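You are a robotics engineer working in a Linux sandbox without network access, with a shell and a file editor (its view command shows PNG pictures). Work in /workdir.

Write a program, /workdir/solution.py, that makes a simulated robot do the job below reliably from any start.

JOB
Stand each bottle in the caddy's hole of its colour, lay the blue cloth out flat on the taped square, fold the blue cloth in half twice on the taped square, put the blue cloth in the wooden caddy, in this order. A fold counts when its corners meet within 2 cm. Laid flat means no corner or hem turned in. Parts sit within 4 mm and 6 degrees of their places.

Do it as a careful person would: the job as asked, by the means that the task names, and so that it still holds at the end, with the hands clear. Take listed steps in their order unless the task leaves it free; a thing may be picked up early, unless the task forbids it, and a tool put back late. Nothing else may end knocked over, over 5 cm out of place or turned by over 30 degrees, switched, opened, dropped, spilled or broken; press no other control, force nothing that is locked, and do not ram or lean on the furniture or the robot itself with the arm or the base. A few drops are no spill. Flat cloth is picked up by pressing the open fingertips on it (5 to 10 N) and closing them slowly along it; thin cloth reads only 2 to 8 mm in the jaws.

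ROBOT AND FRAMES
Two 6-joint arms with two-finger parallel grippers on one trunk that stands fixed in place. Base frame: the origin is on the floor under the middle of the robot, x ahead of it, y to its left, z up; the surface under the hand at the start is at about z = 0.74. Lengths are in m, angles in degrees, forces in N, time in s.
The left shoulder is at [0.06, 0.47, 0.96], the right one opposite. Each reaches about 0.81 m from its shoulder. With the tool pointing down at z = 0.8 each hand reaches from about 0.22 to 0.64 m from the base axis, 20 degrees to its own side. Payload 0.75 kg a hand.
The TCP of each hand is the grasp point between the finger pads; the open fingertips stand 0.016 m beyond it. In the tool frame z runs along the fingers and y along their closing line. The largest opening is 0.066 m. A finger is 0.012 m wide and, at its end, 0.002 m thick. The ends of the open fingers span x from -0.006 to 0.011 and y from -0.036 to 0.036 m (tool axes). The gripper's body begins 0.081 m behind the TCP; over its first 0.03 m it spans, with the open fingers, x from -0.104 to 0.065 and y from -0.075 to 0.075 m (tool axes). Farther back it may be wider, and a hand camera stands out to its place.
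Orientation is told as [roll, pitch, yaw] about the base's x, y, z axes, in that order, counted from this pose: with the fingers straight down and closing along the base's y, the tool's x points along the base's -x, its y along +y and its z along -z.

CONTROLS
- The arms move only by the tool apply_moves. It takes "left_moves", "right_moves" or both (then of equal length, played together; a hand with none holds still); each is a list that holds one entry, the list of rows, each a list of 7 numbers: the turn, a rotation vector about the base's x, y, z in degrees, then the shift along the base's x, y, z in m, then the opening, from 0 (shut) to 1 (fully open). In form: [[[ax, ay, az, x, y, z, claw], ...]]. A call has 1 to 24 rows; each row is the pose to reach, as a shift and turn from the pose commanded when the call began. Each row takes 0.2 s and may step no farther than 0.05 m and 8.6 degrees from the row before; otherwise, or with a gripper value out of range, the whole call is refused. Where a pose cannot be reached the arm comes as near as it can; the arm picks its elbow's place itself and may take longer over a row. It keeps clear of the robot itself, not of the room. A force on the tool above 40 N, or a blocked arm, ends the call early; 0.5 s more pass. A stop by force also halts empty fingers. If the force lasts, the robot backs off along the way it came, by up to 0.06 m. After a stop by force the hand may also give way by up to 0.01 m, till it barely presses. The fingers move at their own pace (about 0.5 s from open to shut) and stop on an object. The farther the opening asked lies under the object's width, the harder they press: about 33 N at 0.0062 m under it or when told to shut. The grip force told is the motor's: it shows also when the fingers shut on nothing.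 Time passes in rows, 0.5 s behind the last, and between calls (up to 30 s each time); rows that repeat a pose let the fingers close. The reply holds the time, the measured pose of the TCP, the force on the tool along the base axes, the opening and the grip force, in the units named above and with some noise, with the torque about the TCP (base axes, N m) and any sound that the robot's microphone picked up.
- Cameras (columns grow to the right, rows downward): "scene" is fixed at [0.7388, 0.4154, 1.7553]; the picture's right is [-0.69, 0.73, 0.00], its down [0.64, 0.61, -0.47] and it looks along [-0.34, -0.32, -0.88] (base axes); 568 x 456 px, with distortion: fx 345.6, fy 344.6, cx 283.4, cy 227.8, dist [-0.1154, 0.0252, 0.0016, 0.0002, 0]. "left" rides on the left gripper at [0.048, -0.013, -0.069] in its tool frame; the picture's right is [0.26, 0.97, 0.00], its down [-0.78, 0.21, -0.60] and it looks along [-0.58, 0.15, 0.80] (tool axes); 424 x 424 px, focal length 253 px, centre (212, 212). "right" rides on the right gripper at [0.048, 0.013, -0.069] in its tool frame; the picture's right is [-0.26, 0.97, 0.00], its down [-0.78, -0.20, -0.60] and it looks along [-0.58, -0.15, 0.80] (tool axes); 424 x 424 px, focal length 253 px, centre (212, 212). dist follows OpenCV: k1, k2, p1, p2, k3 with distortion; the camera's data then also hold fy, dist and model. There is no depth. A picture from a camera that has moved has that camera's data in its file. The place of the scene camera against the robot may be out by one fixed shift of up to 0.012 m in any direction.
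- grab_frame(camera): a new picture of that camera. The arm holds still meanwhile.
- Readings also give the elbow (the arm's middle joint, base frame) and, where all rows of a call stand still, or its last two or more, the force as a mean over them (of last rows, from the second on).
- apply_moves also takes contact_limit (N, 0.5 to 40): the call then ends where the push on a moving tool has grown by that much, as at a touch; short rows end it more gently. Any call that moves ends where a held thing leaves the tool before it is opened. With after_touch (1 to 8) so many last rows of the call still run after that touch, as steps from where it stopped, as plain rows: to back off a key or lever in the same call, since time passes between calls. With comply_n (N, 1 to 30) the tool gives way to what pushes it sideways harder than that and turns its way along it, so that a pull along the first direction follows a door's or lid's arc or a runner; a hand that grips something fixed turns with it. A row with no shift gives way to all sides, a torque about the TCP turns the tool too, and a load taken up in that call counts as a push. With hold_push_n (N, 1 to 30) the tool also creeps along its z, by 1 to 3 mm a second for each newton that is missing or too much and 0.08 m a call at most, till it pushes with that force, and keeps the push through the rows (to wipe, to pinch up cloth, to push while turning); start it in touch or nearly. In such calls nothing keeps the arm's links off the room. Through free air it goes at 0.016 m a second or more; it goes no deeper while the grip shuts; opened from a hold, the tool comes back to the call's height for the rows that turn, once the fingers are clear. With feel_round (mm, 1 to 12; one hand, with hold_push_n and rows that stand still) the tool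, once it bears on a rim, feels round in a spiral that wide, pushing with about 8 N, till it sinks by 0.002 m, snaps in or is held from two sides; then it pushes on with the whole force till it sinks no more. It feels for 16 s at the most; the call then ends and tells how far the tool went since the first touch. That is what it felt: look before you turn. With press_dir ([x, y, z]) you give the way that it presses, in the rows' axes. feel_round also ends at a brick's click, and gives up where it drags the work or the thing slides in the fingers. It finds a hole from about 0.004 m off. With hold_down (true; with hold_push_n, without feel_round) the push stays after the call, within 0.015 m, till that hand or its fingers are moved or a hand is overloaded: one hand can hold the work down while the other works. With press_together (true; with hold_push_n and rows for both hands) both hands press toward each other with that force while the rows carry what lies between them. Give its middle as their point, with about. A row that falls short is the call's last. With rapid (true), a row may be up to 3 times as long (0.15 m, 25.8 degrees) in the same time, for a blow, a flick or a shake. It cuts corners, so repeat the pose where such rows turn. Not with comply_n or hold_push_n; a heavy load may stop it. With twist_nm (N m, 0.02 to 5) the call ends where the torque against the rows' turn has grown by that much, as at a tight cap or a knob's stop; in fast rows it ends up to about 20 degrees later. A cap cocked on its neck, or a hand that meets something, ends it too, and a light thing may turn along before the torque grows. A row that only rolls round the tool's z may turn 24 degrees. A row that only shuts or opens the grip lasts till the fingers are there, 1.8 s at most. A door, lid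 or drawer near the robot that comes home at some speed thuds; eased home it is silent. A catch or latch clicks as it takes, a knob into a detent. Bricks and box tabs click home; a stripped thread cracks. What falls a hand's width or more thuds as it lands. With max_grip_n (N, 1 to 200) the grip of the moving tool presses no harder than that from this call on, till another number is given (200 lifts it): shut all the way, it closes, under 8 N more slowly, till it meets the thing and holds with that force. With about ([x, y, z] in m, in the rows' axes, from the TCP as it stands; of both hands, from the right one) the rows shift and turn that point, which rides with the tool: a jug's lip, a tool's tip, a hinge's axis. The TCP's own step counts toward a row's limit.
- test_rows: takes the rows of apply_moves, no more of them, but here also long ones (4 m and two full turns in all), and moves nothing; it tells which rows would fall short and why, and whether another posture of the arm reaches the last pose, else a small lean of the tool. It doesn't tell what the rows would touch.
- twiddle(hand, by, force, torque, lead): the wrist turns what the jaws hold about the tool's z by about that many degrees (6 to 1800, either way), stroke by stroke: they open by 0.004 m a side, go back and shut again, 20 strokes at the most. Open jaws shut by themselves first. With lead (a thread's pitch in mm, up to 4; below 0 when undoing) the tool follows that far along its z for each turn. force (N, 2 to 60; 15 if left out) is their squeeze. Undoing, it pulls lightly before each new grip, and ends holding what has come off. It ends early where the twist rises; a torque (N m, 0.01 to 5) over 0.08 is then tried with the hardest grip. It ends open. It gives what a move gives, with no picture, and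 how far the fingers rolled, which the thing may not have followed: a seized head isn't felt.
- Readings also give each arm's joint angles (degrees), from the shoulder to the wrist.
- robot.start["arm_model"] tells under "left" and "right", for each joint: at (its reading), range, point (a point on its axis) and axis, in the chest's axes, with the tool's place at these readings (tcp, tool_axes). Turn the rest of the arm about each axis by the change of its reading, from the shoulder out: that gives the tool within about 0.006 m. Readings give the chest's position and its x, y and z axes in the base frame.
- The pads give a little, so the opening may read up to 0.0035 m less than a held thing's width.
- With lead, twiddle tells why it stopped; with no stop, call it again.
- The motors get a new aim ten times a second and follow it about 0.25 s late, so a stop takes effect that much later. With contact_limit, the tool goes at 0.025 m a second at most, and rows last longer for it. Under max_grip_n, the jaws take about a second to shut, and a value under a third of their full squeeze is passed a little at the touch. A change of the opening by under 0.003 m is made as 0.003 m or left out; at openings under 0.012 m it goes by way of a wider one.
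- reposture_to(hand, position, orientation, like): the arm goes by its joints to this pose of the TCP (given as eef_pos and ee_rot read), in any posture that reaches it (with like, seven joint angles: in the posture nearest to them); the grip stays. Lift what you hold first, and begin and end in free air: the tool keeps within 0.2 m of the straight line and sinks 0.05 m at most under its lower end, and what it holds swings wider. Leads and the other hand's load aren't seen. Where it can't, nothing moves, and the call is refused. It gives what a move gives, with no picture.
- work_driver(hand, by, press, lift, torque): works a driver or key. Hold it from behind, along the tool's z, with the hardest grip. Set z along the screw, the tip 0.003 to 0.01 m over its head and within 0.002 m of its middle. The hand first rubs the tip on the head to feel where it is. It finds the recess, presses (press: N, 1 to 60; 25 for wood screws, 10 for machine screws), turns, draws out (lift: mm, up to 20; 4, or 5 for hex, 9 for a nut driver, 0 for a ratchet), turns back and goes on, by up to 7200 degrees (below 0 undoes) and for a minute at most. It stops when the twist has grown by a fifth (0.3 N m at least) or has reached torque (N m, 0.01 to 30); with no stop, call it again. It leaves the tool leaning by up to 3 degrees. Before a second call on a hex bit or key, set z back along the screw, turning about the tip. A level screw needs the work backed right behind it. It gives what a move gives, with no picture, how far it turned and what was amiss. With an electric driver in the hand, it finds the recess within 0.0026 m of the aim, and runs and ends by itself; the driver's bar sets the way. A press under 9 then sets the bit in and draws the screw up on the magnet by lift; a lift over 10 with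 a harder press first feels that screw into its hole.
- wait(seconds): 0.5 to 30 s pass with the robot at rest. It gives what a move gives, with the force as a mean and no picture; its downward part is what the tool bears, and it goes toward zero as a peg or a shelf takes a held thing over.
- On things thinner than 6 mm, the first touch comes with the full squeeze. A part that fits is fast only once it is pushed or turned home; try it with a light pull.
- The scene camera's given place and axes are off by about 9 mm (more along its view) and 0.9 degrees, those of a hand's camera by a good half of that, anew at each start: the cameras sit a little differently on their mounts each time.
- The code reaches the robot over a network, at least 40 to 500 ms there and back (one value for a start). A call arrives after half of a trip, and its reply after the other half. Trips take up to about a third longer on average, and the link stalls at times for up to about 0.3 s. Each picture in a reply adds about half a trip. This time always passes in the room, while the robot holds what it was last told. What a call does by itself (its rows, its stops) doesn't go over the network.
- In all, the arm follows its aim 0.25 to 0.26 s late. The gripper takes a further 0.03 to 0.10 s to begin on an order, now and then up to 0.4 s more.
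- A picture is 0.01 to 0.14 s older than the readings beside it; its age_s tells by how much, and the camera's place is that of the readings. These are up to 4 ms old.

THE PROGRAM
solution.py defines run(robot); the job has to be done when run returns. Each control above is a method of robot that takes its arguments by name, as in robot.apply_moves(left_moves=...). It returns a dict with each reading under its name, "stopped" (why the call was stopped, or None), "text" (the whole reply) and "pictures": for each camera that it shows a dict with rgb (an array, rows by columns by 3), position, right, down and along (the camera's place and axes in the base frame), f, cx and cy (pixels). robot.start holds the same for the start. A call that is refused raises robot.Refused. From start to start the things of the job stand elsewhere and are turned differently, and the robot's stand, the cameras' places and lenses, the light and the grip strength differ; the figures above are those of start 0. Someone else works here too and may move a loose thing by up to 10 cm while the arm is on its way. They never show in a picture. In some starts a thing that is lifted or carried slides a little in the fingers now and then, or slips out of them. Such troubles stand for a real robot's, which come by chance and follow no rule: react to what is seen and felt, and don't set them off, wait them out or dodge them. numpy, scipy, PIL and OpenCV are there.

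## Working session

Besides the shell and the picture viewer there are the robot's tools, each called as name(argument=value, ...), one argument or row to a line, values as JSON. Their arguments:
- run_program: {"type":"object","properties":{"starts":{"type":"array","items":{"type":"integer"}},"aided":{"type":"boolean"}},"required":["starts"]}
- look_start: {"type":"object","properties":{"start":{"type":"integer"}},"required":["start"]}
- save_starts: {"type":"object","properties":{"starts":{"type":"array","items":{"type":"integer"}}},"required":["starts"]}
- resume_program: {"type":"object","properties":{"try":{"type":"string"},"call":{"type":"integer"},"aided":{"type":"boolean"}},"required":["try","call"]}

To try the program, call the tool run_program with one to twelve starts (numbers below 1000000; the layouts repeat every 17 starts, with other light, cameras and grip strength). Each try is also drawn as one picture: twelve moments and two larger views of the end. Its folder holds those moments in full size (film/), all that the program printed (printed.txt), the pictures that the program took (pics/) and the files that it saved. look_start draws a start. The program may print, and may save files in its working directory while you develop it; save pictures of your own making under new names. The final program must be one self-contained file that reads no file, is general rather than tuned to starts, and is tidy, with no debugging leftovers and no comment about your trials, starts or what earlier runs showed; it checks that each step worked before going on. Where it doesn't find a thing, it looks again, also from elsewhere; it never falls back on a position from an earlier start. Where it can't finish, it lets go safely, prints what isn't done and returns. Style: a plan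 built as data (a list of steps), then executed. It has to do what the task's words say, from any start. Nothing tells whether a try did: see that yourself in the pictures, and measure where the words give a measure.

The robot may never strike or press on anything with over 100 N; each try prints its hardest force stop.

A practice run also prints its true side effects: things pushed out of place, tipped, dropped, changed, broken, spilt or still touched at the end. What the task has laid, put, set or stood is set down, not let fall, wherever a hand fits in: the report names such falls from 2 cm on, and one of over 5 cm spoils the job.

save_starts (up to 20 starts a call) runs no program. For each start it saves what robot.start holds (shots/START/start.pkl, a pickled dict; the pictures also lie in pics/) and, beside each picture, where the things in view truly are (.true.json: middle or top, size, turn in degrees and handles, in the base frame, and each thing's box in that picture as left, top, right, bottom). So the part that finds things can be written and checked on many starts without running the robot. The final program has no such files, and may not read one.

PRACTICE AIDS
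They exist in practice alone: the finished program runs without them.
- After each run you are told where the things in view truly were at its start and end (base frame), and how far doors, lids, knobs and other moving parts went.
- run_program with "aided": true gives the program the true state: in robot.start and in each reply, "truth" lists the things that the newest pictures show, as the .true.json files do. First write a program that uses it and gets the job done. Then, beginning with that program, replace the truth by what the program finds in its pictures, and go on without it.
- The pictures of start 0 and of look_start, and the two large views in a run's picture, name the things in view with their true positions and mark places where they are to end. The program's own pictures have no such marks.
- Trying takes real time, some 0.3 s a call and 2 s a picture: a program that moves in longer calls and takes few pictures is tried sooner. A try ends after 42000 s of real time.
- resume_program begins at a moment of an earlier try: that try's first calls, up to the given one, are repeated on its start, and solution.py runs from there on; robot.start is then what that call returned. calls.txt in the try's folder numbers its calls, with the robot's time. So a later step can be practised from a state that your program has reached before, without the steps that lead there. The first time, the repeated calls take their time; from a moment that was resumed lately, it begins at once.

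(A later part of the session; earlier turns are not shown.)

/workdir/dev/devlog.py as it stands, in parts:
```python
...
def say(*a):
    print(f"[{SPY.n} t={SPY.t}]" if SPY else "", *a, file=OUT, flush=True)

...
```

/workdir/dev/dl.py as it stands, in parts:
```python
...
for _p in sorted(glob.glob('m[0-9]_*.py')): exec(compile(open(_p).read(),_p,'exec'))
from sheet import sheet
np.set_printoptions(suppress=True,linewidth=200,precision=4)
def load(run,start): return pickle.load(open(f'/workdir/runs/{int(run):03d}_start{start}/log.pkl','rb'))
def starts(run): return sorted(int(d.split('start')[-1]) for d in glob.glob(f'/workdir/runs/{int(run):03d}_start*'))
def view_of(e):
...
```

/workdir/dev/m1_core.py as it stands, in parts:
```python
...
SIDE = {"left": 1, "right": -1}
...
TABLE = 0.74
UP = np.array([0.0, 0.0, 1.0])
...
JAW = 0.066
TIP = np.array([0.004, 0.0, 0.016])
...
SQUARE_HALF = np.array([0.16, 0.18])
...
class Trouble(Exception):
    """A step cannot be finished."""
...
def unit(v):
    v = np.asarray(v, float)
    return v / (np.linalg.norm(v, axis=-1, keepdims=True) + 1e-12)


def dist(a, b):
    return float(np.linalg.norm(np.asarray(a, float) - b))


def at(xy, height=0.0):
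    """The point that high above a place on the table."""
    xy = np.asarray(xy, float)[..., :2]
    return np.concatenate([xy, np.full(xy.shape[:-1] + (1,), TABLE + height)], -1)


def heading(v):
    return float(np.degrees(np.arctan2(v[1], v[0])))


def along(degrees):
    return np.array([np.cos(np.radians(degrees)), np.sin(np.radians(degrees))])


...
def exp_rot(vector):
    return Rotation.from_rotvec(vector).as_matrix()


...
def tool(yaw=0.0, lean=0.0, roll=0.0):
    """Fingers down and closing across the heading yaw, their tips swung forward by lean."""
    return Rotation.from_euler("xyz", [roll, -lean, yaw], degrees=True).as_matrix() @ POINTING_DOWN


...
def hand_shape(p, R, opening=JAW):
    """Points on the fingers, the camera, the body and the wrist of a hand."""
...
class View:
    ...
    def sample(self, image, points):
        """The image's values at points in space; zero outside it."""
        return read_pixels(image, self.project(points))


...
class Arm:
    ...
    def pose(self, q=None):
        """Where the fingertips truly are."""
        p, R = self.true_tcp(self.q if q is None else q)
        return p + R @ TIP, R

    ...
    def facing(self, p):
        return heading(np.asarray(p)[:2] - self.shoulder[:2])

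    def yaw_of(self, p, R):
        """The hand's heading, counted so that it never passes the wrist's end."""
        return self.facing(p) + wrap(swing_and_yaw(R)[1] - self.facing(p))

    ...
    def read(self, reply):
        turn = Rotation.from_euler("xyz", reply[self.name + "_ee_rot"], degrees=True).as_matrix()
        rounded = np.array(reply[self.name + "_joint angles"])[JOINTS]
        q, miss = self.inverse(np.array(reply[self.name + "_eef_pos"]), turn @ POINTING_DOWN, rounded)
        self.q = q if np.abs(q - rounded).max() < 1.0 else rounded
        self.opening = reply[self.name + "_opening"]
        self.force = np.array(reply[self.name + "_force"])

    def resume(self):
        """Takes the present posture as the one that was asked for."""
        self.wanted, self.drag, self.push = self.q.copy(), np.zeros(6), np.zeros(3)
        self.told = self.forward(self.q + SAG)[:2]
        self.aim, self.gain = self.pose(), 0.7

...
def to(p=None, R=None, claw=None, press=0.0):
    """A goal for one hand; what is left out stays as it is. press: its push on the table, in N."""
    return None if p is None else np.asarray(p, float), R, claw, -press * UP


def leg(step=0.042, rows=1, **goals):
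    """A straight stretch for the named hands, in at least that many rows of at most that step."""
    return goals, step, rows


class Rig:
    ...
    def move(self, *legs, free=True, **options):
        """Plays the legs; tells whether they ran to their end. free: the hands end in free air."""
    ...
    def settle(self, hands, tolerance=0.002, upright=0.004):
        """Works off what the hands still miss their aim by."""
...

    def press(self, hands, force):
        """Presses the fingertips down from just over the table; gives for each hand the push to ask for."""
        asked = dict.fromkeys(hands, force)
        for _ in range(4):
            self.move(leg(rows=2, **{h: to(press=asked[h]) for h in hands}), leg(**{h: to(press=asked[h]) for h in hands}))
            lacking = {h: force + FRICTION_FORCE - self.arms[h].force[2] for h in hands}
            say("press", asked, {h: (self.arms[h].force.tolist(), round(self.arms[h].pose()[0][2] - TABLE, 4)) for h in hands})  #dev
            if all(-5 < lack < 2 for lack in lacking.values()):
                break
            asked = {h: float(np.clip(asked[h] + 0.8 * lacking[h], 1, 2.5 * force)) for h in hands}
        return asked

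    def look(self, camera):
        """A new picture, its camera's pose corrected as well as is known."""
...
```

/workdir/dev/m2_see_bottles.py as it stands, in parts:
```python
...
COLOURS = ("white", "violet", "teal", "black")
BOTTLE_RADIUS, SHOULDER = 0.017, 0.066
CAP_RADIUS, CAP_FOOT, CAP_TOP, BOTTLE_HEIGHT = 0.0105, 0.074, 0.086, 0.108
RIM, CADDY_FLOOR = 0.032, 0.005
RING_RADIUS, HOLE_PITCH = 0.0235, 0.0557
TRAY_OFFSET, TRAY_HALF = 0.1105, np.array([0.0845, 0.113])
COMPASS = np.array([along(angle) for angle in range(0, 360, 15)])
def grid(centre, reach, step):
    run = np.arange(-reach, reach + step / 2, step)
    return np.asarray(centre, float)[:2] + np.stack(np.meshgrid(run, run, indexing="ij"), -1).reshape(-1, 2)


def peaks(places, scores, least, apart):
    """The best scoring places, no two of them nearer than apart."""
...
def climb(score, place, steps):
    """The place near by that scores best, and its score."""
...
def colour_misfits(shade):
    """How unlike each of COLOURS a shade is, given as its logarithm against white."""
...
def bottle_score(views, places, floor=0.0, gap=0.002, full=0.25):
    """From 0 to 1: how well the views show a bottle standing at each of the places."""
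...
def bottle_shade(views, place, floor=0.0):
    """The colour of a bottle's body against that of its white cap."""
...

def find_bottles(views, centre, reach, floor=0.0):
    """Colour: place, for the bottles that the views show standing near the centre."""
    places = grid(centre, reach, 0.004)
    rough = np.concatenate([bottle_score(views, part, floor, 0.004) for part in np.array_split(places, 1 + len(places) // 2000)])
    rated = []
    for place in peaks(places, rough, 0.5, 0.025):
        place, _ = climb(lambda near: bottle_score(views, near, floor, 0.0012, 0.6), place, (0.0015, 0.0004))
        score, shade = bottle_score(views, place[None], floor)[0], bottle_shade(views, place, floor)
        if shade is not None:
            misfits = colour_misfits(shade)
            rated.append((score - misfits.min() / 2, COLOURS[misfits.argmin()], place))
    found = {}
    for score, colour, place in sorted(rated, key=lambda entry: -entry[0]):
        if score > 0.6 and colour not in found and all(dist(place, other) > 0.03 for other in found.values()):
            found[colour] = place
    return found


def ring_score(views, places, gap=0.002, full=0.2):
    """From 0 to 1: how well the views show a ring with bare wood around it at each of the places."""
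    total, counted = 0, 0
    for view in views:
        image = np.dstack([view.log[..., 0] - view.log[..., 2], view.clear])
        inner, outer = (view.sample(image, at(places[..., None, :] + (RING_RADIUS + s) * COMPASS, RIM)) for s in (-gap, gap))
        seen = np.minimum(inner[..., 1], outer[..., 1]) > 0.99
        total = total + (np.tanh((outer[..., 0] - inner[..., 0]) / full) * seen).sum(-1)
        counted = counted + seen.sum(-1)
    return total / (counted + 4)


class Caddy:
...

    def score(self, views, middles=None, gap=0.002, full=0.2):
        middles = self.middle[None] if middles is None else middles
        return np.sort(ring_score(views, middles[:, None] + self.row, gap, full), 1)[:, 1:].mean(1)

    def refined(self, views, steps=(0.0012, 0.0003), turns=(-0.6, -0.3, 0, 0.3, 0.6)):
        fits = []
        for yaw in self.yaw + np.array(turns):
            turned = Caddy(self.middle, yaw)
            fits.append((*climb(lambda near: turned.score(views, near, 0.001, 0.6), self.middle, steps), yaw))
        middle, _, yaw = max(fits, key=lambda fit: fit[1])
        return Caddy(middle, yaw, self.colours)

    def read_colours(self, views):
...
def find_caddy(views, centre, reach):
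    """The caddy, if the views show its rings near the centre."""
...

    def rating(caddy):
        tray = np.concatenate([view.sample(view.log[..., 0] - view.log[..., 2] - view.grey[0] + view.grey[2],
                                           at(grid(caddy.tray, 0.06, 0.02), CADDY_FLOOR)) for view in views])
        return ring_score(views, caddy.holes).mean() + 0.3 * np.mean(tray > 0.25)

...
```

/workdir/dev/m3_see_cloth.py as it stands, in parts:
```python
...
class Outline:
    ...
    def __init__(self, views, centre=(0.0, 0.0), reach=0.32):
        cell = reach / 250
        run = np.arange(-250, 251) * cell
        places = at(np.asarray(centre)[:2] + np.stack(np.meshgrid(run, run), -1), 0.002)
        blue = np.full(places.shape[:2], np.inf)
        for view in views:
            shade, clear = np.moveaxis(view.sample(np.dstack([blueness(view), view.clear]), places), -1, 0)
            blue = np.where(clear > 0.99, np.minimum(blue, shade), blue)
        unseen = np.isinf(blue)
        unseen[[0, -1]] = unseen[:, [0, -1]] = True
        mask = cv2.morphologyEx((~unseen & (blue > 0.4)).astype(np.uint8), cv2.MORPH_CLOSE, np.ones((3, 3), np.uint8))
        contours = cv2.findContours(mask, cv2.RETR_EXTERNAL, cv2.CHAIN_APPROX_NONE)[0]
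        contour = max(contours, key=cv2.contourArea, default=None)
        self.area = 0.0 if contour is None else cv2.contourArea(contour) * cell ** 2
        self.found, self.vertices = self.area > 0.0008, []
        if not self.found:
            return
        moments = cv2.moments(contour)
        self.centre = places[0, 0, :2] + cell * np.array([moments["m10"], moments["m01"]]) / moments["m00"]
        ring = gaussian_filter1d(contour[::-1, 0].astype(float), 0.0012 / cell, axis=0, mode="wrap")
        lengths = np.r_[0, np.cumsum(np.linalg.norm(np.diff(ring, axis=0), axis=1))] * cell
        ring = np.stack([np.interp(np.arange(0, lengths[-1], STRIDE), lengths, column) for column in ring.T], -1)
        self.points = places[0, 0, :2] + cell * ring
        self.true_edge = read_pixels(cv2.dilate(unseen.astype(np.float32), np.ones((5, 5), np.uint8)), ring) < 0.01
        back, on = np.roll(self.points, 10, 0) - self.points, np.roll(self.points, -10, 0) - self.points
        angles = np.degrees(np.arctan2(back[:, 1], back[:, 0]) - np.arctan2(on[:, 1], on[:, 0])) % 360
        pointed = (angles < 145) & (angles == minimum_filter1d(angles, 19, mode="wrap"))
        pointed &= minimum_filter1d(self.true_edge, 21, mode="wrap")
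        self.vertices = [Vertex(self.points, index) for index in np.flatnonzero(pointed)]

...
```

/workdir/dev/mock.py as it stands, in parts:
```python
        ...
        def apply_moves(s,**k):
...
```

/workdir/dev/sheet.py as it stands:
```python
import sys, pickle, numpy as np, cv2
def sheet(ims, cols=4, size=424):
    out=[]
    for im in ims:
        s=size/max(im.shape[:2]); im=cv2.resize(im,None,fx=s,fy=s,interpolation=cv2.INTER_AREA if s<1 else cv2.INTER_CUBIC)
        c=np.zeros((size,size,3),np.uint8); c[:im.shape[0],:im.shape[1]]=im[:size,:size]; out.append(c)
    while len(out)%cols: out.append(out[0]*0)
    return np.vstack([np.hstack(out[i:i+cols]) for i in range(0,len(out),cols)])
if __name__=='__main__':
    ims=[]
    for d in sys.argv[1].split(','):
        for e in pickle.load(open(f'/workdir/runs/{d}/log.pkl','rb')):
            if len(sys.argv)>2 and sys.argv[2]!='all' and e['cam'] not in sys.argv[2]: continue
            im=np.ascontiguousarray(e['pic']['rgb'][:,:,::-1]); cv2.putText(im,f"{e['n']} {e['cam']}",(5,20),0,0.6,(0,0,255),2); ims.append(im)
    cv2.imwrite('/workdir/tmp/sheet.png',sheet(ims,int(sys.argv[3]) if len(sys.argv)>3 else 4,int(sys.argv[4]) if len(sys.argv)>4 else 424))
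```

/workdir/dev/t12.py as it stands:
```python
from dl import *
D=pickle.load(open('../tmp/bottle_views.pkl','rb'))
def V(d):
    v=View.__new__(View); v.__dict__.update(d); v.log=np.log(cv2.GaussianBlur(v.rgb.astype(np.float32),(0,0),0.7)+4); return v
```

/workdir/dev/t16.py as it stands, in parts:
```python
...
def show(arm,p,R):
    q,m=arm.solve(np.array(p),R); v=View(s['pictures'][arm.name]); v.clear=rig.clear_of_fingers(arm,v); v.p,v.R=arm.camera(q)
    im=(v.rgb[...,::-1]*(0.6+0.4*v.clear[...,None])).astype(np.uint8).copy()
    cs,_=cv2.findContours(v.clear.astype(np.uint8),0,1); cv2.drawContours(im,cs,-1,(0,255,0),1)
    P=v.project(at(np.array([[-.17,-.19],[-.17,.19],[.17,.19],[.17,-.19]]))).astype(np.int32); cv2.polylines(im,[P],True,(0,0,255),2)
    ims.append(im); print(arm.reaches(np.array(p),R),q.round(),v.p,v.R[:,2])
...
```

```bash
cd /workdir/dev; sed -i 's/(blue > 0.4)).astype/(blue > 0.27)).astype/' m3_see_cloth.py
cat > m4_bottles.py <<'E'
# ---------------------------------------------------------------- handling the bottles

GRIP_HEIGHT, OVER_BOTTLES, CARRY = 0.046, 0.14, RIM + 0.016
BOTTLE_GRIP, WIDE_OF_BOTTLE = 12.0, 0.054
BOTTLE_BALLS = np.array([(0.018, 0.018), (0.038, 0.018), (0.058, 0.018), (0.08, 0.012), (0.103, 0.007)])
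# Where the right hand goes to look over its side of the table: place, height and heading.
LOOKOUTS = (((-0.14, -0.32), 0.31, 25), ((-0.12, -0.52), 0.28, 60), ((-0.1, -0.2), 0.28, -30),
            ((0.0, -0.42), 0.3, 0), ((-0.1, -0.62), 0.3, 0), ((-0.05, -0.05), 0.3, 60))


def resting(hand):
    return to([-0.12, SIDE[hand] * 0.42, TABLE + 0.32], tool(-SIDE[hand] * 45), 1.0)


class Bottles:
    """The bottles and the caddy as last seen, and the right hand's work on them."""

    def __init__(self, rig):
        self.rig, self.arm = rig, rig.arms["right"]
        self.caddy, self.loose, self.stood = None, {}, set()

    def places(self, but=None):
        places = {**self.loose, **{colour: self.caddy.hole(colour) for colour in self.stood}}
        return np.array([place for colour, place in places.items() if colour != but]).reshape(-1, 2)

    def clearance(self, points, but=None):
        """How far points in space stay from the bottles."""
        return min((float((cdist(points, at(place) + BOTTLE_BALLS[:, :1] * UP) - BOTTLE_BALLS[:, 1]).min())
                    for place in self.places(but)), default=1.0)

    def survey(self, lookouts=2):
        """Looks from more and more places till the caddy and every bottle are found."""
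        views = []
        for place, height, yaw in LOOKOUTS:
            self.rig.move(leg(right=to(at(place, height), tool(yaw), 1.0)), leg(right=to()))
            views.append(self.rig.look("right"))
            if len(views) >= lookouts and self.understand(views):
                return
        raise Trouble("the caddy or a bottle is not to be seen")

    def understand(self, views):
        caddy = find_caddy(views, (-0.02, -0.36), 0.25)
        if caddy is None:
            say("no caddy")  #dev
            return False
        self.caddy = caddy
        self.stood = {colour for colour in COLOURS if stands_in_hole(views, caddy, colour)}
        self.loose = find_bottles(views, (-0.04, -0.38), 0.32, set(COLOURS) - self.stood, caddy)
        report_bottles(self)  #dev
        return len(self.stood) + len(self.loose) == len(COLOURS)

    def best_yaw(self, place, floor, colour, liked):
        """The heading with which hand and camera keep best clear of the other bottles."""
        def merit(yaw):
            p, R = at(place, floor + GRIP_HEIGHT), tool(yaw)
            sight = np.linspace(p + R @ (self.arm.mount[0] - TIP), at(place - 0.025 * along(yaw), RIM), 6)
            room = self.clearance(np.vstack([hand_shape(p, R, WIDE_OF_BOTTLE), sight]), colour)
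            return min(room, 0.016) - 2e-5 * abs(yaw - liked)

        return max(self.arm.facing(place) + np.arange(-150, 151, 10), key=merit)

    def close_in(self, colour):
        """Goes over a bottle and looks till it is right below the hand; gives whether it is."""
        for _ in range(3):
            place = self.loose[colour]
            yaw = self.best_yaw(place, 0.0, colour, self.arm.facing(place) + 40)
            self.rig.move(leg(right=to(at(place, OVER_BOTTLES), tool(yaw), 1.0)), leg(right=to()))
            seen = find_bottles([self.rig.look("right")], place, 0.12, set(self.loose), self.caddy)
            say("close", colour, round(yaw), {c: np.round((seen[c] - self.loose[c]) * 1000, 1).tolist() for c in seen}, "true", truth_of(colour, seen.get(colour)))  #dev
            if colour not in seen:
                return False
            self.loose[colour] = seen[colour]
            if dist(seen[colour], place) < 0.012:
                return True
        return False

    def holds(self):
        return abs(self.arm.opening - 2 * BOTTLE_RADIUS) < 0.007

    def grasp(self, colour):
        """Takes hold of a bottle; gives its foot and its axis in the hand's frame, or None."""
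        place = self.loose[colour]
        self.rig.move(leg(0.02, right=to(at(place, OVER_BOTTLES - 0.015), claw=WIDE_OF_BOTTLE / JAW)),
                      leg(0.025, right=to(at(place, GRIP_HEIGHT))))
        self.rig.settle(["right"], 0.0015)
        self.rig.move(leg(right=to(claw=0.0)), leg(rows=4, right=to()), max_grip_n=BOTTLE_GRIP)
        show(self.rig, "grasp", "right")  #dev
        if not self.holds():
            self.let_go()
            return None
        p, R = self.arm.pose()
        foot = (at(place) - p) @ R
        foot[1] = foot[2] * R[2, 1] / R[2, 2] * 0.0
        return foot, unit(UP @ R * [1, 0, 1])

    def let_go(self):
        self.rig.move(leg(rows=2, right=to(claw=WIDE_OF_BOTTLE / JAW)), leg(rows=2, right=to()),
                      leg(0.03, right=to(at(self.arm.aim[0], OVER_BOTTLES))))

    @staticmethod
    def carrying(hold, place, height, yaw):
        """The hand's goal that has the held bottle upright with its foot that high over a place."""
        foot, axis = hold
        R = tool(yaw) @ exp_rot(np.cross(axis, -UP))
        return to(at(place, height) - R @ foot, R)

    def way(self, start, end, colour):
        """Places to pass on a low way that keeps clear of the other bottles, or None."""
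        others = self.places(colour)

        def cost(via):
            track = np.vstack([np.linspace(start, via, 20), np.linspace(via, end, 20)])
            room = cdist(track, others).min() if len(others) else 1.0
            return dist(start, via) + dist(via, end) + 30 * max(0.0, 0.054 - room), room

        vias = [via for via in grid((start + end) / 2, 0.2, 0.02) if via[0] > -SQUARE_HALF[0] - 0.015]
        via = min(vias, key=cost)
        return [via, end] if cost(via)[1] > 2 * BOTTLE_RADIUS + 0.008 else None

    def carry(self, hold, colour, start, end, yaw):
        """Carries the held bottle as low as the way allows, to hang just over the caddy's top."""
        first_yaw = self.arm.yaw_of(*self.arm.aim)
        way = self.way(start, end, colour)
        height, way = (CARRY, way) if way else (BOTTLE_HEIGHT + 0.02, [end])
        shares = np.cumsum(np.linalg.norm(np.diff([start, *way], axis=0), axis=1) + 1e-6)
        yaws = first_yaw + (yaw - first_yaw) * shares / shares[-1]
        self.rig.move(leg(0.02, right=self.carrying(hold, start, height, first_yaw)), leg(right=to()),
                      *(leg(0.025, right=self.carrying(hold, place, height, y)) for place, y in zip(way, yaws)),
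                      leg(right=to()), leg(0.02, right=self.carrying(hold, end, RIM + 0.007, yaw)))

    def foot_height(self, hold):
        p, R = self.arm.pose()
        return (p + R @ hold[0])[2] - TABLE

    def insert(self, hold, hole, yaw):
        """Lowers the held bottle into the hole under it; gives whether it went in."""
        rig = self.rig
        for attempt in range(3):
            rig.settle(["right"], 0.002)
            view = rig.look("right")
            found, score = climb(lambda near: ring_score([view], near, 0.001, 0.4), hole, (0.002, 0.0006, 0.0002))
            say("ring", np.round((found - hole) * 1000, 1), round(float(score), 2), "op", self.arm.opening)  #dev
            if score < 0.3 or not self.holds():
                return False
            hole = found
            rig.move(leg(right=self.carrying(hold, hole, RIM + 0.004, yaw)))
            rig.settle(["right"], 0.0006, 0.003)
            show(rig, "over hole", "right"); rig.look("right", "overhole")  #dev
            rig.move(leg(0.006, right=self.carrying(hold, hole, RIM - 0.012, yaw)), free=False)
            show(rig, "entered", "right")  #dev
            if self.foot_height(hold) > RIM - 0.006:
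                rig.look("right", "stuck")  #dev
                rig.feel("right", hold_push_n=3.0, feel_round=5.0)
                show(rig, "felt", "right")  #dev
            if self.foot_height(hold) < RIM - 0.006:
                p = self.arm.pose()[0]
                rig.move(leg(0.008, right=to(p - UP * (self.foot_height(hold) - CADDY_FLOOR + 0.001))), free=False)
                show(rig, "down", "right")  #dev
                return True
            rig.move(leg(0.01, right=self.carrying(hold, hole, RIM + 0.007, yaw)))
        return False

    def move_to_hole(self, colour):
        hold = self.close_in(colour) and self.grasp(colour)
        if not hold:
            return
        start, hole = self.loose[colour], self.caddy.hole(colour)
        first_yaw, yaw = self.arm.yaw_of(*self.arm.aim), self.best_yaw(hole, CADDY_FLOOR, colour, 90)
        self.carry(hold, colour, start, hole, yaw)
        if not self.insert(hold, hole, yaw) and self.holds():
            self.carry(hold, colour, hole, start, first_yaw)
            self.rig.move(leg(0.012, right=self.carrying(hold, start, -0.001, first_yaw)), free=False)
        self.let_go()

    def stand_all(self):
        self.survey()
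        for _ in range(3 * len(COLOURS)):
            if not self.loose:
                return
            self.move_to_hole(max(self.loose, key=lambda colour: self.caddy.hole(colour)[1]))
            self.survey(1)
        raise Trouble("a bottle does not go into its hole")
E
python3 - <<'E'
s=open('/workdir/dev/m4_bottles.py').read()
s=s.replace('''        foot = (at(place) - p) @ R
        foot[1] = foot[2] * R[2, 1] / R[2, 2] * 0.0
        return foot, unit(UP @ R * [1, 0, 1])''','''        return (at(place) - p) @ R * [1, 0, 1], unit(UP @ R * [1, 0, 1])''')
open('/workdir/dev/m4_bottles.py','w').write(s)
s=open('/workdir/dev/m2_see_bottles.py').read()
a=s.index('def find_bottles('); b=s.index('def ring_score(')
s=s[:a]+'''def find_bottles(views, centre, reach, colours, caddy):
    """Colour: place, for the bottles of those colours that stand on the table near the centre."""
    places = grid(centre, reach, 0.004)
    places = places[(places[:, 0] > -SQUARE_HALF[0] - 0.05) & ~caddy.covers(places, 0.008)]
    rough = np.concatenate([bottle_score(views, part, 0.0, 0.004) for part in np.array_split(places, 1 + len(places) // 2000)])
    rated = []
    for place in peaks(places, rough, 0.5, 0.025):
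        place, _ = climb(lambda near: bottle_score(views, near, 0.0, 0.0012, 0.6), place, (0.0015, 0.0004))
        score, shade = bottle_score(views, place[None])[0], bottle_shade(views, place)
        if shade is not None:
            misfits = colour_misfits(shade)
            rated.append((score - misfits.min() / 2, COLOURS[misfits.argmin()], place))
    say("  rated", [(round(float(s), 2), c, np.round(p, 3).tolist()) for s, c, p in sorted(rated, key=lambda e: -e[0])[:6]])  #dev
    found = {}
    for score, colour, place in sorted(rated, key=lambda entry: -entry[0]):
        if score > 0.62 and colour not in found and all(dist(place, other) > 0.03 for other in found.values()):
            found[colour] = place
    return {colour: place for colour, place in found.items() if colour in colours}


def stands_in_hole(views, caddy, colour):
    """Whether the views show the bottle of that colour down in its hole."""
    place, score = climb(lambda near: bottle_score(views, near, CADDY_FLOOR), caddy.hole(colour), (0.0012,))
    shade = bottle_shade(views, place, CADDY_FLOOR)
    if score > 0.45: say("  in hole", colour, round(float(score), 2), shade is not None and colour_misfits(shade).round(2))  #dev
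    return score > 0.65 and shade is not None and COLOURS[colour_misfits(shade).argmin()] == colour


'''+s[b:]
s=s.replace('''    def score(self, views, middles''','''    def local(self, places):
        """Places told from the middle of the row of holes, along and across the caddy."""
        return (places - self.middle) @ np.array([along(self.yaw), along(self.yaw + 90)]).T

    def covers(self, places, margin=0.0):
        return (np.abs(self.local(places) - [CADDY_OFFSET, 0]) < CADDY_HALF + margin).all(-1)

    def woodenness(self, views):
        """How much more of the caddy's ground plan looks like wood than of the table around it."""
        places = grid(self.middle + CADDY_OFFSET * along(self.yaw), CADDY_HALF + 0.04, 0.01)
        inside, wood, seen = self.covers(places), 0, 0
        for view in views:
            shades = view.sample(np.dstack([view.log - view.grey, view.clear]), at(places, RIM))
            seen = seen + (shades[:, 3] > 0.99)
            wood = wood + (shades[:, 3] > 0.99) * (shades[:, 0] - shades[:, 2] > 0.25)
        return wood[inside].sum() / (seen[inside].sum() + 1) - wood[~inside].sum() / (seen[~inside].sum() + 1)

    def score(self, views, middles''')
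s=s.replace('''TRAY_OFFSET, TRAY_HALF = 0.1105, np.array([0.0845, 0.113])''','''CADDY_OFFSET, CADDY_HALF = 0.0825, 0.118
TRAY_OFFSET, TRAY_HALF = 0.1105, np.array([0.0845, 0.113])''')
a=s.index('    def rating(caddy):')
s=s[:a]+'''    caddy = max(guesses, key=lambda guess: guess.score(views)[0] + 2 * guess.woodenness(views), default=None)
    if caddy is None or caddy.score(views)[0] < 0.35 or caddy.woodenness(views) < 0.5:
        return None
    caddy = caddy.refined(views, turns=np.arange(-1.5, 1.6, 0.5)).refined(views, (0.0003,))
    caddy.read_colours(views)
    return caddy
'''
open('/workdir/dev/m2_see_bottles.py','w').write(s)
s=open('/workdir/dev/m1_core.py').read()
s=s.replace('''    def press(self, hands, force):''','''    def feel(self, hand, **options):
        """Lets the hand seek by touch from where it is."""
        arm = self.arms[hand]
        reply = self.robot.apply_moves(**{hand + "_moves": [[[0.0] * 6 + [float(arm.claw)]] * 3]}, **options)
        for each in self.arms.values():
            each.read(reply)
        arm.resume()

    def press(self, hands, force):''')
open('/workdir/dev/m1_core.py','w').write(s)
E
cat >> dl.py <<'E'
E
python3 - <<'E'
s=open('/workdir/dev/dl.py').read()
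s=s.replace("from sheet import sheet","from sheet import sheet\ndef say(*a):\n    if VERBOSE: print(*a)\nVERBOSE=bool(os.environ.get('V'))")
open('/workdir/dev/dl.py','w').write(s)
E
cat > t13.py <<'E'
from t12 import *
import time
for st,d in D.items():
    if st in (1,6,16): continue
    vs=[V(x) for x in d['views']]
    for ks in ((0,),(2,3),(8,9)):
        views=[vs[k] for k in ks]; t=time.time()
        c=find_caddy(views,(0,-0.35),0.25); t1=time.time()-t
        f=find_bottles(views,(-0.04,-0.38),0.32,COLOURS,c) if c else {}
        print(st,ks,f'{t1:.1f} {time.time()-t-t1:.1f}',' '.join(f"{k[0]}:"+(f"{dist(f[k],d['bottles'][k])*1000:.0f}" if k in f else "--") for k in COLOURS),'|',c and (np.round((c.middle-[-0.0675,-0.35])*1000,1).tolist(),round(float(c.yaw),1),''.join(x[0] for x in c.colours),round(float(c.score(views)[0]),2),round(float(c.woodenness(views)),2),[k for k in COLOURS if stands_in_hole(views,c,k)]))
E
python3 t13.py
```

```text
0 (0,) 0.2 0.5 w:1 v:6 t:3 b:4 | ([-0.2, 2.5], 0.3, 'btvw', 0.7, 0.85, [])
0 (2, 3) 0.4 1.1 w:5 v:1 t:4 b:3 | ([2.1, 0.2], 0.2, 'btvw', 0.79, 0.89, [])
0 (8, 9) 0.5 1.1 w:341 v:3 t:1 b:3 | ([0.5, 1.4], 0.3, 'btvw', 0.84, 0.86, [])
2 (0,) 0.2 0.5 w:2 v:3 t:5 b:2 | ([1.1, 1.2], 0.0, 'btvw', 0.76, 0.9, [])
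2 (2, 3) 0.4 1.0 w:2 v:1 t:2 b:2 | ([1.1, 1.2], 0.0, 'btvw', 0.82, 0.89, [])
2 (8, 9) 0.5 1.0 w:1 v:3 t:1 b:1 | ([0.5, 1.5], 0.0, 'btvw', 0.87, 0.9, [])
3 (0,) 0.3 0.5 w:1 v:-- t:0 b:1 | ([0.5, 0.6], 0.0, 'btvw', 0.78, 0.83, [])
3 (2, 3) 0.5 1.1 w:2 v:2 t:1 b:2 | ([0.8, 0.8], 0.3, 'btvw', 0.82, 0.83, [])
3 (8, 9) 0.6 1.1 w:1 v:2 t:0 b:2 | ([-0.1, 1.1], 0.0, 'btvw', 0.87, 0.79, [])
4 (0,) 0.1 0.5 w:2 v:2 t:-- b:1 | ([0.1, 0.8], -1.0, 'btvw', 0.5, 0.85, [])
4 (2, 3) 0.4 1.0 w:2 v:2 t:2 b:1 | ([1.5, 0.5], 0.0, 'btvw', 0.79, 0.9, [])
4 (8, 9) 0.3 1.0 w:1 v:3 t:1 b:1 | ([0.8, 1.8], 0.5, 'btvw', 0.85, 0.87, [])
5 (0,) 0.2 0.5 w:6 v:6 t:6 b:6 | ([6.8, 1.3], 0.0, 'btvw', 0.74, 0.85, [])
5 (2, 3) 0.5 1.1 w:7 v:7 t:4 b:4 | ([1.2, 0.6], 0.0, 'btvw', 0.78, 0.9, [])
5 (8, 9) 0.6 1.0 w:2 v:1 t:3 b:2 | ([2.1, 1.4], 0.0, 'btvw', 0.86, 0.91, [])
7 (0,) 0.2 0.5 w:3 v:2 t:-- b:2 | ([-2.2, -1.8], 2.1, 'btvw', 0.61, 0.84, [])
7 (2, 3) 0.4 0.9 w:1 v:2 t:2 b:1 | ([1.5, 0.2], 0.0, 'btvw', 0.82, 0.88, [])
7 (8, 9) 0.5 1.0 w:1 v:2 t:-- b:1 | ([0.5, -0.5], 0.0, 'btvw', 0.87, 0.89, [])
8 (0,) 0.2 0.5 w:4 v:-- t:5 b:4 | ([3.8, 1.6], 0.0, 'btvw', 0.75, 0.86, [])
8 (2, 3) 0.4 1.0 w:2 v:1 t:3 b:2 | ([1.1, 0.9], 0.3, 'btvw', 0.81, 0.88, [])
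8 (8, 9) 0.5 1.0 w:4 v:4 t:2 b:2 | ([1.2, 2.2], 0.0, 'btvw', 0.86, 0.88, [])
9 (0,) 0.2 0.5 w:2 v:1 t:-- b:1 | ([1.2, -0.1], -0.3, 'btvw', 0.72, 0.84, [])
9 (2, 3) 0.4 1.0 w:2 v:2 t:2 b:1 | ([1.4, -0.1], 0.0, 'btvw', 0.81, 0.87, [])
9 (8, 9) 0.5 0.9 w:1 v:1 t:1 b:1 | ([1.1, -0.4], 0.3, 'btvw', 0.85, 0.85, [])
11 (0,) 0.2 0.5 w:341 v:-- t:3 b:3 | ([-1.6, 0.2], 0.3, 'btvw', 0.72, 0.85, [])
11 (2, 3) 0.4 1.1 w:1 v:1 t:-- b:1 | ([1.8, 0.2], 0.5, 'btvw', 0.77, 0.84, [])
11 (8, 9) 0.4 1.0 w:319 v:4 t:1 b:1 | ([0.5, 0.9], 0.2, 'btvw', 0.84, 0.87, [])
```

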